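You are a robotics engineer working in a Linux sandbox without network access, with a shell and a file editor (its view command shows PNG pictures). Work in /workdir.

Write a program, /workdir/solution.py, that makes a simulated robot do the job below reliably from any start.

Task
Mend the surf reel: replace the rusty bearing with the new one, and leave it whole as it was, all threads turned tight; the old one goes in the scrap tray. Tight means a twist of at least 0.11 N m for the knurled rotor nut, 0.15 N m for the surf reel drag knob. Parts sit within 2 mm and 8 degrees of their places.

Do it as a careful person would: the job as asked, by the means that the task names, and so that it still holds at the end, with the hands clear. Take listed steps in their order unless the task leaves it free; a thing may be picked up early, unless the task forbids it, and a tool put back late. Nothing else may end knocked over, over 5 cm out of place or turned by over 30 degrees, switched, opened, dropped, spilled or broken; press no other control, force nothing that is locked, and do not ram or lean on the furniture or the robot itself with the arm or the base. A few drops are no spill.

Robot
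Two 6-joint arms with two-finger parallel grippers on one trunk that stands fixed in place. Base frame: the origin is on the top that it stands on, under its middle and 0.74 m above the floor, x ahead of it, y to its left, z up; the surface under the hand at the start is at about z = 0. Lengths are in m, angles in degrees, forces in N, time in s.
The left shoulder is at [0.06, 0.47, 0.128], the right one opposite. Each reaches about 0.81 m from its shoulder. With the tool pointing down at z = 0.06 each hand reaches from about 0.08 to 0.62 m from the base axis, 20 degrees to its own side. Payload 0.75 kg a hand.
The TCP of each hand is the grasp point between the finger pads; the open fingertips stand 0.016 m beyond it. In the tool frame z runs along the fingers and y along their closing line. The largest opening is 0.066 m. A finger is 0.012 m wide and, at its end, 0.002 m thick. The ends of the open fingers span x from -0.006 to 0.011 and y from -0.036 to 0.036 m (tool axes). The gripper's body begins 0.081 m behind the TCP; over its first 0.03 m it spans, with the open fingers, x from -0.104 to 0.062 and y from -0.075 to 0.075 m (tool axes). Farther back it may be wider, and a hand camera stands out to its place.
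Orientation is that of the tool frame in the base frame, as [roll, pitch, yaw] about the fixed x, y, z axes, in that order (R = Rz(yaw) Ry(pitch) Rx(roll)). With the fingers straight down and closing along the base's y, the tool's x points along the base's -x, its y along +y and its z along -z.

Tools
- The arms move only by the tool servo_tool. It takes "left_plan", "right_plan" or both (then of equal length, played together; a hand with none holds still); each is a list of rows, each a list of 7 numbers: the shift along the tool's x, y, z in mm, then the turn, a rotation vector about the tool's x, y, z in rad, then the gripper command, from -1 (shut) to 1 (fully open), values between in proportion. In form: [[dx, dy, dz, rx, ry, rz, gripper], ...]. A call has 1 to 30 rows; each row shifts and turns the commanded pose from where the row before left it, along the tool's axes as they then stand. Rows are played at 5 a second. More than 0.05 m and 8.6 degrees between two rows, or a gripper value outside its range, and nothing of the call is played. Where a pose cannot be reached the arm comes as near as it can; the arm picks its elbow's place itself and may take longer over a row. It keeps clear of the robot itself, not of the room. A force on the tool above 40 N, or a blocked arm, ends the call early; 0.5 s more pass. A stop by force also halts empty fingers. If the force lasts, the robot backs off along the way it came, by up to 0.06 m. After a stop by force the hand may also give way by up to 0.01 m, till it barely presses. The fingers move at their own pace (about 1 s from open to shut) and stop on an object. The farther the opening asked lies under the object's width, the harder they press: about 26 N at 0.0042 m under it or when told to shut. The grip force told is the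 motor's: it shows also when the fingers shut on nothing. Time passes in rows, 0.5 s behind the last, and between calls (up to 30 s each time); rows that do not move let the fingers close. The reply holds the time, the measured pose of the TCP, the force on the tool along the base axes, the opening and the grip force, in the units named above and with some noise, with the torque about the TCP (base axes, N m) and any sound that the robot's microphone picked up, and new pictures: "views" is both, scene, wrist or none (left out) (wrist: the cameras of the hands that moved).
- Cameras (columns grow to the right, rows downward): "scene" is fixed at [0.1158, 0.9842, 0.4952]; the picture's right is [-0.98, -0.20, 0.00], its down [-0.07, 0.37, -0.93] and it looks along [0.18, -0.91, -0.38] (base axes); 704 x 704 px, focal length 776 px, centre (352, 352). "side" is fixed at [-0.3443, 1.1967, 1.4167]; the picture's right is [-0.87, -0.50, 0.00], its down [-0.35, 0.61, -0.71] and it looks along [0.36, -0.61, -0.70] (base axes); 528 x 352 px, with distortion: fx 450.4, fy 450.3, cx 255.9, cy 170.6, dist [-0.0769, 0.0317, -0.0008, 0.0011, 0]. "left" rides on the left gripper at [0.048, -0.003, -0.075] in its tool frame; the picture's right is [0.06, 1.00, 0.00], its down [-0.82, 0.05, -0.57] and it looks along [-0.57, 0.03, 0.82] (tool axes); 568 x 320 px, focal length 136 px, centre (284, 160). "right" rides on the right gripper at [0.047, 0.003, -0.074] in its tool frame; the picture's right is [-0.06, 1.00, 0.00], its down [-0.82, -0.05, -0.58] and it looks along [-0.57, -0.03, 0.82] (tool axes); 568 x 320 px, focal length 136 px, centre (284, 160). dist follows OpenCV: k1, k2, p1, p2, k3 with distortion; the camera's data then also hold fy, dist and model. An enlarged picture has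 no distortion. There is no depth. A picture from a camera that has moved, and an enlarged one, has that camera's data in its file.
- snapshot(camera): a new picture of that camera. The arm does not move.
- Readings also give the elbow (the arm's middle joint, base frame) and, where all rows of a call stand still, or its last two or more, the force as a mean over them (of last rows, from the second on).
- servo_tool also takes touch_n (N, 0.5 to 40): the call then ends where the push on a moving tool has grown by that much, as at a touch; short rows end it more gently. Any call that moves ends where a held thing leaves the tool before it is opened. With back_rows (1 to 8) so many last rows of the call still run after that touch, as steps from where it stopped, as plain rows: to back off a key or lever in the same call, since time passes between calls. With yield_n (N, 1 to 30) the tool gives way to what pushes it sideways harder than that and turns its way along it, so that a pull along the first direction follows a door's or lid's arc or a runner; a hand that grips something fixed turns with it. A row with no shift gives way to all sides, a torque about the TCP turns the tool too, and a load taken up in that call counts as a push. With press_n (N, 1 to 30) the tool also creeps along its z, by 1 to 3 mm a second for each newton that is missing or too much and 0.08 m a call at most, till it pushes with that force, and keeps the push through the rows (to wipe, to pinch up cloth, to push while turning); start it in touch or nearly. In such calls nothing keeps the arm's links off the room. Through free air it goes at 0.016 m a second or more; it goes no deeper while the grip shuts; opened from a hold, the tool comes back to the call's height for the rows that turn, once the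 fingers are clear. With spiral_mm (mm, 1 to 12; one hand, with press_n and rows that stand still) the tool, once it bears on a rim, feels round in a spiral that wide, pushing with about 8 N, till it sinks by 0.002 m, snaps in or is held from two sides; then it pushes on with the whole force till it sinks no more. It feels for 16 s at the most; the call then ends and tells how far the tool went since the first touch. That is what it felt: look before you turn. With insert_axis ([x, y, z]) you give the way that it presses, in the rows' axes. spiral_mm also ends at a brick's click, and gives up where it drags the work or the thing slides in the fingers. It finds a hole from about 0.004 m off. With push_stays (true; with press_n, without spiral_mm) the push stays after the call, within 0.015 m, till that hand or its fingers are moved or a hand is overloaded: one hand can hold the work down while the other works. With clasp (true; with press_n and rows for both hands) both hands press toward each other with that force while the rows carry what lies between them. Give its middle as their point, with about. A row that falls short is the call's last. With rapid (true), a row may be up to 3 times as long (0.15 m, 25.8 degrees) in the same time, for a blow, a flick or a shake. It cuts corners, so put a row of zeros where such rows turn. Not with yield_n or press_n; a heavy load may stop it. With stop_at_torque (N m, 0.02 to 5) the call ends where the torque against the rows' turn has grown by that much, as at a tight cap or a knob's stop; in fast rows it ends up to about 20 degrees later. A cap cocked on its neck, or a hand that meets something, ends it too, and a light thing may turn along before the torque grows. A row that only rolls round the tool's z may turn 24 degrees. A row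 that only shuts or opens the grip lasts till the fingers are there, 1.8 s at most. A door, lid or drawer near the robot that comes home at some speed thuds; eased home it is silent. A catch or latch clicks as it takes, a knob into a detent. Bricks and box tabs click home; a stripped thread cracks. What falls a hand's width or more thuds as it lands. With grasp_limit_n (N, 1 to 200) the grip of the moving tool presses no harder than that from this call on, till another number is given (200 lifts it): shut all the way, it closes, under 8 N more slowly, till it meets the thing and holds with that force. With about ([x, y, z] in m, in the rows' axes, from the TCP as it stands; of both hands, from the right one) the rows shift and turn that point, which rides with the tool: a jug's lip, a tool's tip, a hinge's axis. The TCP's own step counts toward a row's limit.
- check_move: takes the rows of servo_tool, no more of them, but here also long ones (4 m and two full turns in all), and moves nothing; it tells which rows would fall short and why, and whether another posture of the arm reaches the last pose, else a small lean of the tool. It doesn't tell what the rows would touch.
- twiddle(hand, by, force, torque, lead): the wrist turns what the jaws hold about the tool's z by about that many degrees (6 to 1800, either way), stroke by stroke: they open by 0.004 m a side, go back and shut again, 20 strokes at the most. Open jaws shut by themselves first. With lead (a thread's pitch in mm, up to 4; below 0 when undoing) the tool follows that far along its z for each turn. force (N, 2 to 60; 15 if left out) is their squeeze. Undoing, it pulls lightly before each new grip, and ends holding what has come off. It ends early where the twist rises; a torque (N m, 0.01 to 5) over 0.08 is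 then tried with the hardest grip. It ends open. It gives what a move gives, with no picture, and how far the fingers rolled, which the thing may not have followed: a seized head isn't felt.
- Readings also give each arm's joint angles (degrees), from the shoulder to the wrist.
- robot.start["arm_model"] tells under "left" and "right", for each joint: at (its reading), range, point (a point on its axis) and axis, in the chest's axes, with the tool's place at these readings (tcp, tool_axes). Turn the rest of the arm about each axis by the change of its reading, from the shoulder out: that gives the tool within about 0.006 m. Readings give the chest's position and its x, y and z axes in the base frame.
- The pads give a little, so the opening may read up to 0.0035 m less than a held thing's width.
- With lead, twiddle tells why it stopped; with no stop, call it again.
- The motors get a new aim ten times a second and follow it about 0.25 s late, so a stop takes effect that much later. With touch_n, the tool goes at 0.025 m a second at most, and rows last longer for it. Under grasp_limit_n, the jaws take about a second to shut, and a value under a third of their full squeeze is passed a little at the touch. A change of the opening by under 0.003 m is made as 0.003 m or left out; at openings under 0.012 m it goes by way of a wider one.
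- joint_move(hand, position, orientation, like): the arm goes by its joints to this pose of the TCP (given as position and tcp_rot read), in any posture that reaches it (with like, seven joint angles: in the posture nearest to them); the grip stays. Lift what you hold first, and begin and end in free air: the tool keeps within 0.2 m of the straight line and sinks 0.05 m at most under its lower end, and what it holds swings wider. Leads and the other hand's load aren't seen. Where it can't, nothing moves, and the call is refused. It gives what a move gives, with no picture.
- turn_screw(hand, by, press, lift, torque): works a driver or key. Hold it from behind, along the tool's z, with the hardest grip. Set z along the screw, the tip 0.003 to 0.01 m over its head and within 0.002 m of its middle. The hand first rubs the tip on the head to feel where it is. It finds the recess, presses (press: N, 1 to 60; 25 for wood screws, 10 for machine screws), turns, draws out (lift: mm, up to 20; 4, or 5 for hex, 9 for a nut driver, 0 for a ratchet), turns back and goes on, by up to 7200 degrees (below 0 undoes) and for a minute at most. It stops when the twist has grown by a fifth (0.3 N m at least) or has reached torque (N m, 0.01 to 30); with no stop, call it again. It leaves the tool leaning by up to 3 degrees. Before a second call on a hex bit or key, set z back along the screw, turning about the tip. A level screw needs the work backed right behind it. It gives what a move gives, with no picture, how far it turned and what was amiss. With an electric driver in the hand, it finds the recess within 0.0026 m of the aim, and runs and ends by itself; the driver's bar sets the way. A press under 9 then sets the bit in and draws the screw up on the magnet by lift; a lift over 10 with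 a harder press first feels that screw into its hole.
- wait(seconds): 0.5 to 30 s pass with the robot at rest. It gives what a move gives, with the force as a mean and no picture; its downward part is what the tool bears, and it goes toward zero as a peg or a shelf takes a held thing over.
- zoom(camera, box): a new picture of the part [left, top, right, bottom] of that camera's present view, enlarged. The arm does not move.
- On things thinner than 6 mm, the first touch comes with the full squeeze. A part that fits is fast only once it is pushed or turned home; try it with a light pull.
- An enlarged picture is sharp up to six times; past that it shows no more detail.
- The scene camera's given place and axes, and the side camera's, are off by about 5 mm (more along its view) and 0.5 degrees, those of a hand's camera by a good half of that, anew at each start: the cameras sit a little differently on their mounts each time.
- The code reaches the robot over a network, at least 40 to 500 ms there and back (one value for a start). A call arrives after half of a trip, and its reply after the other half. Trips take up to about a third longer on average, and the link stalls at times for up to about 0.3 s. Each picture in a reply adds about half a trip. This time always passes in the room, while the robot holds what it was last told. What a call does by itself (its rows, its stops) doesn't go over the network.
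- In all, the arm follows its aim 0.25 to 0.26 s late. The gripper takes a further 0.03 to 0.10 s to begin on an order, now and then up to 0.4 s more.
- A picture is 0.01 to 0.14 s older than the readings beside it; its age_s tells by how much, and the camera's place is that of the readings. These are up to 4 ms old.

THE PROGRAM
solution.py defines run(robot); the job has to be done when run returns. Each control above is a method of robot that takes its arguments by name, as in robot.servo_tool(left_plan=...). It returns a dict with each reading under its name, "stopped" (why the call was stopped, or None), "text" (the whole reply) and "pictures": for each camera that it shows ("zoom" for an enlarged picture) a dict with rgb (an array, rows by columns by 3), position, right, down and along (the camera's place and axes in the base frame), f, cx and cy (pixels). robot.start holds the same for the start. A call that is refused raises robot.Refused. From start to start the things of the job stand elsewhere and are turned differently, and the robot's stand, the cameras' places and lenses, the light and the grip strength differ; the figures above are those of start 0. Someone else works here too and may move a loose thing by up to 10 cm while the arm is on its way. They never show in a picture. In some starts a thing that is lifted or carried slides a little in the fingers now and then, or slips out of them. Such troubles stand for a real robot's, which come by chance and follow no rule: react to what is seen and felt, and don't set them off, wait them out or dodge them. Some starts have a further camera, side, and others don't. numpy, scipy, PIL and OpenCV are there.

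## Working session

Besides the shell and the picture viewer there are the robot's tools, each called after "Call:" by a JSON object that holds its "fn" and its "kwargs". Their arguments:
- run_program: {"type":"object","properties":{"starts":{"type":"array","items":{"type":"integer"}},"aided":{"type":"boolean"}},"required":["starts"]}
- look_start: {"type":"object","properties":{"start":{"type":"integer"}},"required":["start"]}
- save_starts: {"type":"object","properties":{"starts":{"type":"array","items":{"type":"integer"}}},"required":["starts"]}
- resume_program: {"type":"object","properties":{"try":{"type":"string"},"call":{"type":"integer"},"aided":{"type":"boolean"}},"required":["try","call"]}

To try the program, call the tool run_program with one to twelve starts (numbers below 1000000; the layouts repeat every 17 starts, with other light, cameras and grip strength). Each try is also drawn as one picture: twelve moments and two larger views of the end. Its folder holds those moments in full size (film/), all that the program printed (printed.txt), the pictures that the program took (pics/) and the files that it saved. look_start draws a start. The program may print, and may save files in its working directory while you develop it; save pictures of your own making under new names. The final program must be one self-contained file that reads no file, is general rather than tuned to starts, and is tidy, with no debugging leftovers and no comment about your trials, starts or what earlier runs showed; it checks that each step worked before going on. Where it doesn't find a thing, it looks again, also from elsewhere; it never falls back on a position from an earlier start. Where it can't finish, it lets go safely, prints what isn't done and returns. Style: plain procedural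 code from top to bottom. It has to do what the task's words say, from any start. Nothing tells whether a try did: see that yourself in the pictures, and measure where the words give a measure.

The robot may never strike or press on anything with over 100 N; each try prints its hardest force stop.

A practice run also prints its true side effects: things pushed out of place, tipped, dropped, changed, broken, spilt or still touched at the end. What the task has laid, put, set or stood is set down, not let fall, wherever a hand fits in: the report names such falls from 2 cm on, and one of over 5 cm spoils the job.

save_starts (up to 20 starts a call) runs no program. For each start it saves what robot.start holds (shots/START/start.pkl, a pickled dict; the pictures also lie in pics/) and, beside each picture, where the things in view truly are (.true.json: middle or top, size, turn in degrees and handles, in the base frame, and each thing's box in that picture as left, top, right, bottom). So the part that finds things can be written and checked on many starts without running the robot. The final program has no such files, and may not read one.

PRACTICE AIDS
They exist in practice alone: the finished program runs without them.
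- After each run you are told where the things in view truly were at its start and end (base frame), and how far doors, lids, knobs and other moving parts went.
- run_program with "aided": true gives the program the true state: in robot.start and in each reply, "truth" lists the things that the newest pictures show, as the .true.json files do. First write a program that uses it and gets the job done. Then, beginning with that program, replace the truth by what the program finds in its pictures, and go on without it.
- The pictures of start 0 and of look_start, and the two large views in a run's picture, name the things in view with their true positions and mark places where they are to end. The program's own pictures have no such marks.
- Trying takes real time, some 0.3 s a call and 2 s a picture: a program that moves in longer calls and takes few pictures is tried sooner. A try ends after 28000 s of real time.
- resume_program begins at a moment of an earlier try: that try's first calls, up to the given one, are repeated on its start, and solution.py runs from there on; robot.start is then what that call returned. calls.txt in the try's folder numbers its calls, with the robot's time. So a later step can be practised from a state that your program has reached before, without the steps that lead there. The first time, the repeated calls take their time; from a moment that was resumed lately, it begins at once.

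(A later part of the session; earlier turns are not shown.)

Call:
{"fn": "run_program", "kwargs": {"starts": [3,6,12,1,16,7], "aided": true}}

```text
start 3: the program ran to its end; ended at 1602 s after 1073 calls; force stops 0; side effects: sr spool on the floor; picture: runs/042_start3/film.png
truly, at the start (base frame, m): new bearing middle [0.354, -0.172, 0.005], turned 168.0 degrees; reel rotor middle [0.275, -0.08, 0.114], turned -90.0 degrees; surf reel spool middle [0.29, -0.08, 0.141], turned -90.0 degrees; surf reel drag knob middle [0.29, -0.08, 0.169], turned -90.0 degrees; scrap top [0.29, 0.11, 0.004], turned -90.0 degrees; yellow ferrule cap middle [0.345, 0.66, 0.009], turned 90.0 degrees; winding check middle [0.245, 0.66, 0.005], turned -90.0 degrees; tapered fore grip middle [0.375, 0.73, 0.017], turned -90.0 degrees; red lock nut middle [0.245, 0.73, 0.007], turned 90.0 degrees
truly, at the end (base frame, m): 
DROP drag knob ([0.28, -0.318, 0.01], 147)
Trying again: the drag knob has to be taken another way
RIGHTED drag knob ([0.301, -0.316, 0.009], 0)
DROP spool ([-0.304, -0.654, -0.657], 144)
NOT RIGHTED spool the hands have no room for the spool
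Trying again: the fingers did not close on the shim washer
DROP shim washer None
DROP rotor nut None
RIGHTED rotor nut None
DROP rotor None
Trying again: the rotor is not where it was
NOT RIGHTED rotor the rotor is not to be found
Giving up: gone. Not done: put on the rotor, put on the rotor nut, square up the rotor, put on the shim washer, put on the spool, put on the drag knob.

start 6: the program ran to its end; ended at 1280 s after 697 calls; force stops 0; side effects: sr rotor was dropped, not set down; sr spool was dropped, not set down; picture: runs/042_start6/film.png
truly, at the start (base frame, m): new bearing middle [0.116, -0.021, 0.005], turned 87.0 degrees; reel rotor middle [0.275, -0.08, 0.114], turned -90.0 degrees; surf reel spool middle [0.29, -0.08, 0.141], turned -90.0 degrees; surf reel drag knob middle [0.29, -0.08, 0.169], turned -90.0 degrees; scrap top [0.29, 0.11, 0.004], turned -90.0 degrees; yellow ferrule cap middle [0.345, 0.66, 0.009], turned 90.0 degrees; winding check middle [0.245, 0.66, 0.005], turned -90.0 degrees; tapered fore grip middle [0.375, 0.73, 0.017], turned -90.0 degrees; red lock nut middle [0.245, 0.73, 0.007], turned 90.0 degrees; scrap tray middle [0.29, 0.11, 0.012], turned -90.0 degrees
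truly, at the end (base frame, m): new bearing middle [0.29, -0.08, 0.086], turned 47.0 degrees; reel rotor middle [0.574, -0.447, 0.032], turned -68.0 degrees; red shim washer middle [0.32, -0.137, 0.002], turned 160.0 degrees; surf reel spool middle [0.718, -0.313, 0.029], turned -179.0 degrees; knurled rotor nut middle [0.148, -0.223, 0.005], turned -170.0 degrees; surf reel drag knob middle [0.594, -0.651, 0.01], turned 50.0 degrees; rusty bearing middle [0.291, 0.113, 0.009], turned -82.0 degrees; scrap top [0.29, 0.11, 0.004], turned -90.0 degrees; yellow ferrule cap middle [0.345, 0.66, 0.009], turned 90.0 degrees; winding check middle [0.245, 0.66, 0.005], turned -90.0 degrees; tapered fore grip middle [0.375, 0.73, 0.017], turned -90.0 degrees; red lock nut middle [0.245, 0.73, 0.007], turned 90.0 degrees
DROP drag knob ([0.594, -0.651, 0.01], 147)
NOT RIGHTED drag knob the hands have no room for the drag knob
DROP spool ([0.331, -0.211, 0.024], 180)
Trying again: the spool is not where it was
Trying again: the spool is not where it was
Trying again: the spool is not where it was
Trying again: the spool is not where it was
Trying again: the spool is not where it was
Trying again: the spool is not where it was
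Trying again: the spool is not where it was
Trying again: the spool is not where it was
NOT RIGHTED spool it went wrong too often
DROP shim washer ([0.32, -0.137, 0.002], 180)
DROP rotor nut ([0.148, -0.223, 0.005], 180)
DROP rotor ([0.324, -0.258, 0.038], 93)
NOT RIGHTED rotor the hands have no room for the rotor
Giving up: gone. Not done: put on the rotor, put on the rotor nut, square up the rotor, put on the shim washer, put on the spool, put on the drag knob.

start 12: the program ran to its end; ended at 839 s after 562 calls; force stops 0; side effects: none; picture: runs/042_start12/film.png
truly, at the start (base frame, m): new bearing middle [0.192, -0.004, 0.005], turned 3.0 degrees; reel rotor middle [0.225, -0.08, 0.114], turned -90.0 degrees; surf reel spool middle [0.24, -0.08, 0.141], turned -90.0 degrees; surf reel drag knob middle [0.24, -0.08, 0.169], turned -90.0 degrees; scrap top [0.24, 0.11, 0.004], turned -90.0 degrees; leaflet middle [0.496, 0.272, 0.133], turned -100.0 degrees; yellow ferrule cap middle [0.295, 0.66, 0.009], turned 90.0 degrees; winding check middle [0.195, 0.66, 0.005], turned -90.0 degrees; tapered fore grip middle [0.325, 0.73, 0.017], turned -90.0 degrees; red lock nut middle [0.195, 0.73, 0.007], turned 90.0 degrees; scrap tray middle [0.24, 0.11, 0.012], turned -90.0 degrees; reel seat middle [0.325, 0.8, 0.037], turned -90.0 degrees
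truly, at the end (base frame, m): 
DROP drag knob ([0.307, -0.25, 0.01], 147)
Trying again: the drag knob has to be taken another way
Trying again: the drag knob has to be taken another way
Trying again: the drag knob has to be taken another way
Trying again: the drag knob has to be taken another way
Trying again: the drag knob has to be taken another way
Trying again: stopped in row 8 (right hand): the held thing left the tool; the commanded pose is now the measured one
Trying again: the drag knob has to be taken another way
RIGHTED drag knob ([0.331, -0.243, 0.009], 0)
DROP spool ([0.248, -0.196, 0.024], 180)
RIGHTED spool ([0.253, -0.212, 0.024], 0)
DROP shim washer None
DROP rotor nut ([0.346, -0.214, 0.005], 180)
DROP rotor ([0.418, -0.409, 0.038], 93)
Trying again: row 1 steps farther than a row can; nothing moved
Trying again: the arm fell short
Trying again: the arm fell short
Trying again: the arm fell short
Trying again: the arm fell short
Trying again: the arm fell short
Trying again: the arm fell short
Trying again: the arm fell short
NOT RIGHTED rotor it went wrong too often
Trying again: the arm fell short
Trying again: the arm fell short
Trying again: the arm fell short
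Trying again: the arm fell short
Trying again: the arm fell short
Trying again: the arm fell short
Trying again: the arm fell short
Trying again: the arm fell short
Giving up: it went wrong too often. Not done: scrap the rusty bearing, put on the new bearing, put on the rotor, put on the rotor nut, square up the rotor, put on the shim washer, put on the spool, put on the drag knob.
While clearing the hand: the arm fell short
While clearing the hand: the arm fell short
While clearing the hand: the arm fell short

start 1: the program ran to its end; ended at 1487 s after 916 calls; force stops 0; side effects: sr knob on the floor; picture: runs/042_start1/film.png
truly, at the start (base frame, m): new bearing middle [0.482, -0.169, 0.005], turned 61.0 degrees; reel rotor middle [0.275, -0.18, 0.114], turned -90.0 degrees; surf reel spool middle [0.29, -0.18, 0.141], turned -90.0 degrees; surf reel drag knob middle [0.29, -0.18, 0.169], turned -90.0 degrees; scrap top [0.29, 0.01, 0.004], turned -90.0 degrees; yellow ferrule cap middle [0.345, 0.56, 0.009], turned 90.0 degrees; winding check middle [0.245, 0.56, 0.005], turned -90.0 degrees; tapered fore grip middle [0.375, 0.63, 0.017], turned -90.0 degrees; red lock nut middle [0.245, 0.63, 0.007], turned 90.0 degrees; reel seat middle [0.375, 0.7, 0.037], turned -90.0 degrees; scrap tray middle [0.29, 0.01, 0.012], turned -90.0 degrees
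truly, at the end (base frame, m): new bearing middle [0.29, -0.179, 0.086], turned 158.0 degrees; reel rotor middle [0.276, -0.18, 0.114], turned -90.0 degrees; surf reel spool middle [0.291, -0.18, 0.142], turned 32.0 degrees; surf reel drag knob middle [-0.139, -0.438, -0.73], turned 130.0 degrees; rusty bearing middle [0.288, 0.011, 0.009], turned -1.0 degrees; scrap top [0.29, 0.01, 0.004], turned -90.0 degrees; yellow ferrule cap middle [0.345, 0.56, 0.009], turned 90.0 degrees; winding check middle [0.245, 0.56, 0.005], turned -90.0 degrees; tapered fore grip middle [0.375, 0.63, 0.017], turned -90.0 degrees; red lock nut middle [0.245, 0.63, 0.007], turned 90.0 degrees; reel seat middle [0.375, 0.7, 0.037], turned -90.0 degrees
DROP drag knob ([-0.139, -0.438, -0.73], 147)
NOT RIGHTED drag knob the hands have no room for the drag knob
DROP spool ([0.385, -0.277, 0.024], 180)
RIGHTED spool ([0.169, -0.188, 0.024], 0)
Trying again: stopped in row 6 (right hand): the held thing left the tool; the commanded pose is now the measured one
DROP rotor nut ([0.436, -0.372, 0.005], 180)
DROP rotor ([0.231, -0.406, 0.032], 0)
Trying again: the rotor has to be taken another way
Trying again: the rotor nut has slid in the fingers
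Trying again: stopped in row 7 (right hand): the held thing left the tool; the commanded pose is now the measured one
Giving up: gone. Not done: put on the drag knob.

start 16: the program ran to its end; ended at 1620 s after 870 calls; force stops 0; side effects: none; picture: runs/042_start16/film.png
truly, at the start (base frame, m): new bearing middle [0.122, -0.27, 0.005], turned 77.0 degrees; reel rotor middle [0.175, -0.03, 0.114], turned -90.0 degrees; surf reel spool middle [0.19, -0.03, 0.141], turned -90.0 degrees; surf reel drag knob middle [0.19, -0.03, 0.169], turned -90.0 degrees; scrap top [0.19, 0.16, 0.004], turned -90.0 degrees; leaflet middle [0.439, 0.343, 0.133], turned -92.0 degrees; yellow ferrule cap middle [0.245, 0.71, 0.009], turned 90.0 degrees; winding check middle [0.145, 0.71, 0.005], turned -90.0 degrees; tapered fore grip middle [0.275, 0.78, 0.017], turned -90.0 degrees
truly, at the end (base frame, m): new bearing middle [0.19, -0.03, 0.086], turned 74.0 degrees; reel rotor middle [0.327, -0.539, 0.032], turned 35.0 degrees; red shim washer middle [0.243, -0.392, 0.002], turned 82.0 degrees; surf reel spool middle [0.302, -0.248, 0.029], turned 31.0 degrees; knurled rotor nut middle [0.222, -0.165, 0.005], turned -104.0 degrees; surf reel drag knob middle [0.28, -0.38, 0.01], turned 78.0 degrees; rusty bearing middle [0.185, 0.163, 0.009], turned 101.0 degrees; scrap top [0.19, 0.159, 0.004], turned -90.0 degrees; leaflet middle [0.439, 0.343, 0.133], turned -92.0 degrees; yellow ferrule cap middle [0.245, 0.71, 0.009], turned 90.0 degrees; winding check middle [0.145, 0.71, 0.005], turned -90.0 degrees; tapered fore grip middle [0.275, 0.78, 0.017], turned -90.0 degrees
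DROP drag knob ([0.28, -0.38, 0.01], 147)
Trying again: the drag knob is not where it was
Trying again: the drag knob is not where it was
NOT RIGHTED drag knob the hands have no room for the drag knob
DROP spool ([0.085, -0.329, 0.024], 180)
Trying again: the spool is not where it was
Trying again: the spool is not where it was
Trying again: the arm fell short
Trying again: the spool is not where it was
Trying again: the spool is not where it was
Trying again: the spool is not where it was
Trying again: the spool is not where it was
Trying again: the arm fell short
NOT RIGHTED spool it went wrong too often
DROP shim washer ([0.243, -0.392, 0.002], 180)
DROP rotor nut ([0.222, -0.165, 0.005], 180)
DROP rotor ([0.327, -0.539, 0.032], 0)
Trying again: the new bearing is not where it was
Giving up: the hands have no room for the rotor. Not done: put on the rotor, put on the rotor nut, square up the rotor, put on the shim washer, put on the spool, put on the drag knob.

start 7: the program ran to its end; ended at 460 s after 283 calls; force stops 0; side effects: none; picture: runs/042_start7/film.png
truly, at the start (base frame, m): new bearing middle [0.425, -0.065, 0.005], turned 69.0 degrees; reel rotor middle [0.275, 0.02, 0.114], turned -90.0 degrees; surf reel spool middle [0.29, 0.02, 0.141], turned -90.0 degrees; surf reel drag knob middle [0.29, 0.02, 0.169], turned -90.0 degrees; scrap top [0.29, 0.21, 0.004], turned -90.0 degrees; scrap tray middle [0.29, 0.21, 0.012], turned -90.0 degrees; leaflet middle [0.508, 0.323, 0.133], turned -104.0 degrees
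truly, at the end (base frame, m): new bearing middle [0.425, -0.065, 0.005], turned 69.0 degrees; reel rotor middle [0.275, 0.02, 0.114], turned -90.0 degrees; red shim washer middle [0.297, -0.013, 0.01], turned 97.0 degrees; surf reel spool middle [0.143, 0.202, 0.024], turned -114.0 degrees; knurled rotor nut middle [0.29, 0.02, 0.129], turned -90.0 degrees; surf reel drag knob middle [0.261, 0.141, 0.009], turned 101.0 degrees; scrap top [0.29, 0.217, 0.004], turned -91.0 degrees; scrap tray middle [0.29, 0.217, 0.012], turned -91.0 degrees
DROP drag knob ([0.286, 0.125, 0.009], 0)
DROP spool ([0.24, 0.124, 0.033], 158)
RIGHTED spool ([0.143, 0.202, 0.024], 0)
DROP shim washer ([0.297, -0.013, 0.01], 0)
Trying again: the left hand finds no way to [ 0.359 -0.073  0.34 ]
Trying again: the left hand finds no way to [ 0.359 -0.073  0.34 ]
Trying again: the left hand finds no way to [ 0.359 -0.073  0.34 ]
Trying again: the left hand finds no way to [ 0.359 -0.073  0.34 ]
Trying again: the left hand finds no way to [ 0.359 -0.073  0.34 ]
Trying again: the left hand finds no way to [ 0.359 -0.073  0.34 ]
Trying again: the left hand finds no way to [ 0.359 -0.073  0.34 ]
Trying again: the left hand finds no way to [ 0.359 -0.073  0.34 ]
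Giving up: it went wrong too often. Not done: take off the shim washer, look at the bail, take off the rotor nut, take off the rotor, scrap the rusty bearing, put on the new bearing, put on the rotor, put on the rotor nut, square up the rotor, put on the shim washer, put on the spool, put on the drag knob.
While clearing the hand: the left hand finds no way to [ 0.359 -0.073  0.34 ]
While clearing the hand: the left hand finds no way to [ 0.359 -0.073  0.34 ]
While clearing the hand: the left hand finds no way to [ 0.359 -0.073  0.34 ]
```

```bash
cd /workdir && ls && wc -l src/*.py && cat mk.sh lg.sh y.py && cat src/a_base.py src/b_arm.py
```

```text
__pycache__
ba1.py
ba2.py
drops.pkl
e.py
ed.py
empty.py
fake.py
fing1.py
fing2.py
fits
geo.py
kin1.py
kin2.py
layouts.pkl
lg.sh
lib.py
lib0.py
log.txt
m.png
m1.py
mk.sh
mont.py
pics
runs
shots
solution.py
src
start0
t.py
t1.py
t2.py
t3.py
t4.py
t5.py
ts4.pkl
v
x.py
x1.py
x2.py
x3.py
x4.py
x5.py
x6.py
x7.py
x8.py
xh.py
y.py
   79 src/a_base.py
  255 src/b_arm.py
  161 src/c_see.py
  105 src/d_stand.py
   92 src/dev.py
  187 src/e_parts.py
   81 src/e_topple.py
  280 src/f_plan.py
  245 src/g_look.py
  517 src/h_work.py
 2002 total
#!/bin/bash
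# usage: mk.sh main.py
cd /workdir; cat src/a_base.py src/dev.py src/[b-y]_*.py $1 > solution.py; python3 -m py_compile solution.py
#!/bin/bash
# short log of a run
grep -v "slide z\|^settled\|twists\|^     T\|^shut on\|^unscrew\|^screw\|tighten\|^bail\|^tray\|^tug\|^     step\|stand fit\|plate match" runs/$1/log.txt | cut -c1-${2:-150}
_put_aside = put_aside
DEV.dropped = set()
NAMES = {'drag knob': 'surf reel drag knob', 'spool': 'surf reel spool', 'shim washer': 'red shim washer', 'rotor nut': 'knurled rotor nut', 'rotor': 'reel rotor'}
def put_aside(job, part, taker):
    h = job.active
    if part.name in DEV.dropped or part.name not in NAMES:
        return _put_aside(job, part, taker)
    DEV.dropped.add(part.name)
    rng = np.random.default_rng(int(abs(h.robot.start['pictures']['scene']['position'][0]) * 1e6) + len(DEV.dropped))
    sg = 1 if h.name == 'left' else -1
    spot = job.axis + [rng.uniform(-.03, .12), rng.uniform(.1, .2) * -1 if sg < 0 else rng.choice([-.09, .1]), 0]
    spot = viewpoint(h, spot, 0) if sg < 0 else spot
    yaw, a, tilt, z = rng.uniform(0, 180), rng.uniform(0, 2 * np.pi), rng.uniform(35, 60), rng.uniform(.2, .23)
    for k in (1, .6, .3, 0):
        try:
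            travel(job, h, frame(spot + TRAVEL * UP, downward(yaw)))
            move(h, frame(spot + (z if sg < 0 else TRAVEL) * UP, turned(k * np.radians(tilt) * np.array([np.cos(a), np.sin(a), 0])) @ downward(yaw))); break
        except Setback as e:
            log('lean', e)
            if not holding(h): raise
    part.state, part.place, h.load = 'lost', foot_of(h), None
    set_width(h, FULL_WIDTH); play(h, still(h, 8))
    t = truth(h.robot.snapshot(camera=h.name), NAMES[part.name]) or truth(h.robot.snapshot(camera='scene'), NAMES[part.name])
    print('DROP', part.name, t and (t['centre'], t['tilt']))
    try:
        whereabouts(job, part)
    except GiveUp as e:
        print('NOT FOUND', part.name); part.state = 'gone'; return
    if part.lie:
        try:
            persist(job, lambda j, p: (take_upright(j, p, j.worker), _put_aside(j, p, j.worker)), part)
            t = truth(job.active.robot.snapshot(camera=job.active.name), NAMES[part.name])
            print('RIGHTED', part.name, t and (t['centre'], t['tilt']))
        except GiveUp as e:
            print('NOT RIGHTED', part.name, e); part.state = 'gone'
_put_on = put_on
def put_on(job, part):
    if part.state == 'gone':
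        raise GiveUp('gone')
    _put_on(job, part)
"""Replace the rusty bearing of the surf reel and put the reel together again."""
import itertools
from types import SimpleNamespace

import cv2
import numpy as np
from scipy.spatial.transform import Rotation

MM = 0.001
UP = np.array([0.0, 0.0, 1.0])


class GiveUp(Exception):
    """The job cannot be finished."""


class Setback(Exception):
    """A step went wrong and may be tried again."""


# ---------------------------------------------------------------- geometry

def frame(position=(0, 0, 0), rotation=np.eye(3)):
    pose = np.eye(4)
    pose[:3, :3], pose[:3, 3] = rotation, position
    return pose


def turned(vector):
    return cv2.Rodrigues(np.array(vector, float))[0]


def turn_of(rotation):
    return Rotation.from_matrix(rotation).as_rotvec()


def carry(pose, points):
    return np.asarray(points, float) @ pose[:3, :3].T + pose[:3, 3]


def inverse(pose):
    return frame(-pose[:3, :3].T @ pose[:3, 3], pose[:3, :3].T)


def shifted(pose, shift):
    return frame(pose[:3, 3] + shift, pose[:3, :3])


def nudged(pose, step):
    """The pose shifted by step[:3] and turned about its own origin by step[3:]."""
    return frame(pose[:3, 3] + step[:3], turned(step[3:]) @ pose[:3, :3])


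def gap(start, goal):
    return np.r_[goal[:3, 3] - start[:3, 3], turn_of(goal[:3, :3] @ start[:3, :3].T)]


def yawed(degrees):
    return turned(np.radians(degrees) * UP)


def downward(yaw):
    """Fingers straight down, the hand's camera looking along the heading yaw."""
    return yawed(yaw) @ np.diag([-1.0, 1.0, -1.0])


def heading(vector):
    return np.degrees(np.arctan2(vector[1], vector[0]))


def wrapped(degrees, period=360):
    return (degrees + period / 2) % period - period / 2


def circle(count):
    angles = np.linspace(0, 2 * np.pi, count, endpoint=False)
    return np.c_[np.cos(angles), np.sin(angles), np.zeros(count)]


# ---------------------------------------------------------------- arms

JOINTS = [0, 1, 3, 4, 5, 6]
PLAY = np.radians([0.10, 0.70, 0.32, 0.15, 0.22, 0.12])   # half the friction band of each joint
FULL_WIDTH = 66 * MM
TIP, TOUCH = 16 * MM, 17.3 * MM                           # fingertips beyond the TCP, as seen and as felt
WRIST = np.array([0, 0, -0.2])                            # in the tool's frame
ARM_LENGTH, REACH = 0.606, 0.594                          # from the shoulder to the wrist
WRIST_BEND = np.radians(119)


def new_hand(robot, name):
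    model, chest = robot.start['arm_model'][name], np.array(robot.start['chest position'])
    axes = np.array(model['axis'])[JOINTS]
    hand = SimpleNamespace(
        robot=robot, name=name, grip=1.0, offsets=np.zeros(6), way=np.zeros(6), sag=np.zeros(6), located=False,
        load=None, hold=None, span=None, play=PLAY,
        zero=np.radians(model['at'])[JOINTS], limits=np.radians(model['range'])[JOINTS],
        pivots=np.array(model['point'])[JOINTS] + chest, axes=axes / np.linalg.norm(axes, axis=1)[:, None],
        tool=frame(model['tcp'] + chest, Rotation.from_matrix(np.transpose(model['tool_axes'])).as_matrix()))
    hand.sense = np.sign(hand.axes[5] @ hand.tool[:3, 2])
    note(hand, robot.start)
    hand.sent = hand.joints.copy()
    hand.first_picture = robot.start['pictures'][name]
    hand.told_mount = inverse(forward(hand, hand.joints)[0]) @ camera_pose(hand.first_picture)
    hand.mount, hand.balance = hand.told_mount, white_balance(hand.first_picture)
    return hand


def forward(hand, joints):
    """Tool pose, Jacobian and joint places at these joint angles."""
    pose, pivots, axes = np.eye(4), np.zeros((6, 3)), np.zeros((6, 3))
    for j in range(6):
        pivots[j], axes[j] = carry(pose, hand.pivots[j]), pose[:3, :3] @ hand.axes[j]
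        turn = turned(hand.axes[j] * (joints[j] - hand.zero[j]))
        pose = pose @ frame(hand.pivots[j] - turn @ hand.pivots[j], turn)
    pose = pose @ hand.tool
    return pose, np.r_[np.cross(axes, pose[:3, 3] - pivots).T, axes.T], pivots


def solve(hand, goal, joints):
    """Joint angles near the given ones that put the tool at the goal, or None."""
    for _ in range(30):
        pose, jacobian, _ = forward(hand, joints)
        miss = gap(pose, goal)
        if np.abs(miss).max() < 1e-5:
            return joints
        step = np.linalg.solve(jacobian.T @ jacobian + 1e-7 * np.eye(6), jacobian.T @ miss)
        joints = joints + step * min(1, 0.4 / np.abs(step).max())
    return None


def note(hand, reply):
    """Take over the readings of a reply."""
    read = frame(reply[hand.name + '_position'],
                 Rotation.from_euler('xyz', reply[hand.name + '_tcp_rot'], degrees=True).as_matrix())
    coarse = np.radians(reply[hand.name + '_joint angles'])[JOINTS]
    fine = solve(hand, read, coarse)
    hand.joints = fine if fine is not None and np.abs(fine - coarse).max() < 0.01 else coarse
    hand.width = reply[hand.name + '_grip_width']
    hand.reply = reply


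def tool_pose(hand):
    """Where the tool truly is, as far as the pictures have told."""
    return forward(hand, hand.joints + hand.offsets)[0]


def holding(hand):
    return hand.load is not None and abs(hand.width - hand.span) < 2.5 * MM


def play(hand, rows, **options):
    """Play rows. False if they ended at the torque asked for; any other stop ends the step that asked for them."""
    for first in range(0, len(rows), 30):
        plan = [[float(v) for v in row] for row in rows[first:first + 30]]
        try:
            note(hand, hand.robot.servo_tool(**{hand.name + '_plan': plan}, **options))
            trouble = hand.reply['stopped'] or 'short by' in hand.reply['text'] and 'the arm fell short'
        except hand.robot.Refused as refusal:
            trouble = str(refusal)
        if trouble and 'torque grew' in trouble:
            hand.sent = np.r_[hand.sent[:5], hand.joints[5]]
            return False
        if trouble:
            show('STOPPED', hand)  # DEV
            hand.sent, hand.way = hand.joints.copy(), np.zeros(6)
            raise Setback(trouble)
        if hand.load and not holding(hand):
            raise Setback('the %s slipped out' % hand.load.name)
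    return True


def still(hand, count=1):
    return [[0] * 6 + [hand.grip]] * count


def command(hand, aims, rest=1, wiggle=0):
    """Send the motors through these joint angles, after each twisting to and fro by the wiggle."""
    rows = []
    for aim in aims:
        step = inverse(forward(hand, hand.sent)[0]) @ forward(hand, aim)[0]
        rows.append([*step[:3, 3] / MM, *turn_of(step[:3, :3]), hand.grip])
        rows += [[0, 0, 0, 0, 0, np.radians(twist), hand.grip] for twist in (wiggle, -wiggle) if wiggle]
        hand.sent, wiggle = aim, -wiggle
    play(hand, rows + still(hand, rest))


def lead(hand, path):
    """Aims that take the joints through the path, each led by its friction band where it turns round."""
    lag, turning_point, aims = hand.sent - hand.joints, hand.joints.copy(), []
    for joints in path:
        moved = np.abs(joints - turning_point) > np.radians(0.04)
        way = np.where(moved, np.sign(joints - turning_point), hand.way)
        lag += (way - hand.way) * hand.play
        turning_point[moved], hand.way = joints[moved], way
        aims.append(joints + lag)
    return aims


def relax(hand):
    """Stop pushing on whatever the tool touches."""
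    hand.way = np.zeros(6)
    command(hand, [hand.joints + hand.sag])


def roll(hand, degrees, sink=0.0, **options):
    """Turn about the tool's own axis, clockwise from above, and advance along it."""
    count = int(np.ceil(abs(degrees) / 23))
    goal = forward(hand, hand.sent)[0] @ frame([0, 0, sink], yawed(degrees))
    hand.sent = solve(hand, goal, hand.sent + np.radians([0, 0, 0, 0, 0, hand.sense * degrees]))
    return play(hand, [[0, 0, sink / MM / count, 0, 0, np.radians(degrees / count), hand.grip]] * count, **options)


def stretch(hand, pose):
    return np.linalg.norm(carry(pose, WRIST) - hand.pivots[1])


def within_reach(hand, pose):
    """The pose, pointed away from the shoulder as far as the arm's length and its wrist need to get there."""
    axis = yawed(heading(pose[:3, 3] - hand.pivots[1])) @ [0, -1, 0]
    for lean in np.radians(np.arange(0, 45, 0.5)):
        leaned = frame(pose[:3, 3], turned(lean * axis) @ pose[:3, :3])
        length = stretch(hand, leaned)
        along = leaned[:3, 2] @ (carry(leaned, WRIST) - hand.pivots[1]) / length
        if length <= REACH and np.arccos(along) - np.arccos(length / ARM_LENGTH) < WRIST_BEND:
            break
    return leaned


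def line_to(hand, goal, stride):
    """Joint path that takes the tool straight to the goal."""
    start, joints = tool_pose(hand), hand.joints + hand.offsets
    way = gap(start, goal)
    end = posture_for(hand, within_reach(hand, goal))
    if end is None:
        raise Setback('the %s hand cannot reach %s' % (hand.name, goal[:3, 3].round(3)))
    turn = wrapped(heading(goal[:3, 1]) - heading(start[:3, 1]))
    turn += 360 * round((np.degrees((end - joints) @ forward(hand, joints)[1][5]) - turn) / 360)
    lean = turn_of(yawed(-turn) @ goal[:3, :3] @ start[:3, :3].T)
    count = int(np.ceil(max(np.linalg.norm(way[:3]) / stride, np.hypot(turn, np.degrees(np.linalg.norm(lean))) / 6.2, 1)))
    while True:
        poses = [within_reach(hand, frame(start[:3, 3] + share * way[:3],
                                          yawed(share * turn) @ turned(share * lean) @ start[:3, :3]))
                 for share in np.arange(count + 1) / count]
        if max(np.linalg.norm(gap(a, b)[3:]) for a, b in zip(poses, poses[1:])) < np.radians(6.3):
            break
        count += 1
    path = []
    for pose in poses[1:]:
        joints = solve(hand, pose, joints)
        if joints is None:
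            raise Setback('the %s hand finds no way to %s' % (hand.name, goal[:3, 3].round(3)))
        path.append(joints - hand.offsets)
    return path


def posture_for(hand, goal):
    """The elbow-up joint angles for the goal, or None."""
    swing = heading(carry(goal, WRIST) - hand.pivots[1])
    turn = wrapped(swing - heading(goal[:3, 1]) + 90)
    return solve(hand, goal, np.radians([hand.axes[0, 2] * swing, 10, 70, 0, 100, hand.sense * turn]))


def move(hand, goal, stride=0.035, rest=1):
    command(hand, lead(hand, line_to(hand, goal, stride)), rest)


def settle(hand, goal, across=0.5 * MM, height=1.5 * MM, tilt=0.8, tries=8):
    """Close in on a nearby goal; the sticky wrist is left alone while the tilt is good enough."""
    goal = within_reach(hand, goal)
    for attempt in range(tries + 1):
        pose, jacobian, _ = forward(hand, hand.joints + hand.offsets)
        miss = gap(pose, goal)
        askew = np.degrees(np.linalg.norm(miss[3:5])) > tilt or np.degrees(abs(miss[5])) > 1.5
        level = abs(miss[2]) < height
        if np.linalg.norm(miss[:2]) < across and level and not askew:
            hand.sag = hand.sent - hand.joints - hand.way * hand.play
            log('settled', attempt, (miss[:3] / MM).round(1), np.degrees(miss[3:]).round(1))  # DEV
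            return True
        if attempt == tries:
            break
        step = np.zeros(6)
        if askew:
            step = np.linalg.solve(jacobian, miss)
        else:
            weight = np.array([1, 1, 0.15 if level else 1])
            lever = jacobian[:3, :3] * weight[:, None]
            step[:3] = np.linalg.solve(lever.T @ lever + np.diag([1e-5, 2e-3 if level else 1e-4, 1e-4]),
                                       lever.T @ (miss[:3] * weight))
        step *= min(1, np.radians(2.5) / np.abs(step).max())
        wanted, way = hand.joints + step, hand.way
        command(hand, lead(hand, [wanted]))
        overshoot = (hand.joints - wanted) * hand.way * (hand.way * way < 0)
        hand.play = np.clip(hand.play - np.where(overshoot > 0, 0.3, 0.1) * overshoot, 0.4 * PLAY, 1.2 * PLAY)
        log('     step', np.degrees(step[:3]).round(2), np.degrees(overshoot[:3]).round(2), np.degrees(hand.play).round(2))  # DEV
    log('NOT settled', (miss[:3] / MM).round(1), np.degrees(miss[3:]).round(1))  # DEV
    return False


def slide(hand, goal, stride=1.5 * MM, push=5.0, lag=4.5 * MM, wiggle=0):
    """Go to the goal in short steps. False where something holds the tool back."""
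    path = line_to(hand, goal, stride)
    aims = lead(hand, path)
    places = [forward(hand, joints)[0][:3, 3] for joints in [hand.joints] + path]
    way, behind = (places[-1] - places[0]) / np.linalg.norm(places[-1] - places[0]), 0.0
    for first in range(0, len(path), 2):
        command(hand, aims[first:first + 2], 1, wiggle)
        before, behind = behind, (places[min(first + 2, len(path))] - forward(hand, hand.joints)[0][:3, 3]) @ way
        force = -way @ hand.reply[hand.name + '_wrist_force']
        log('   slide z %.1f behind %.1f force %.1f' % (tool_pose(hand)[2, 3] / MM, behind / MM, force), (gap(goal, tool_pose(hand))[:2] / MM).round(1), np.degrees(tool_pose(hand)[:2, 2]).round(1))  # DEV
        if behind > lag or force > push * (1 if behind - before > stride / 2 else 1.8):
            return False
    return True


def dip(hand, depth):
    """Lower the tool by the shoulder alone, so that no other joint slips and takes it aside."""
    joints = hand.joints + hand.offsets
    slide(hand, forward(hand, joints - np.eye(6)[1] * depth / forward(hand, joints)[1][2, 1])[0], 1.2 * MM)


def set_width(hand, width):
    hand.grip = float(np.clip(2 * width / FULL_WIDTH - 1, -1, 1))
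    play(hand, still(hand))


def tool_yaw(hand):
    return heading(tool_pose(hand)[:3, 1]) - 90


def wrist_angle(hand):
    return hand.sense * np.degrees(hand.joints[5])
```

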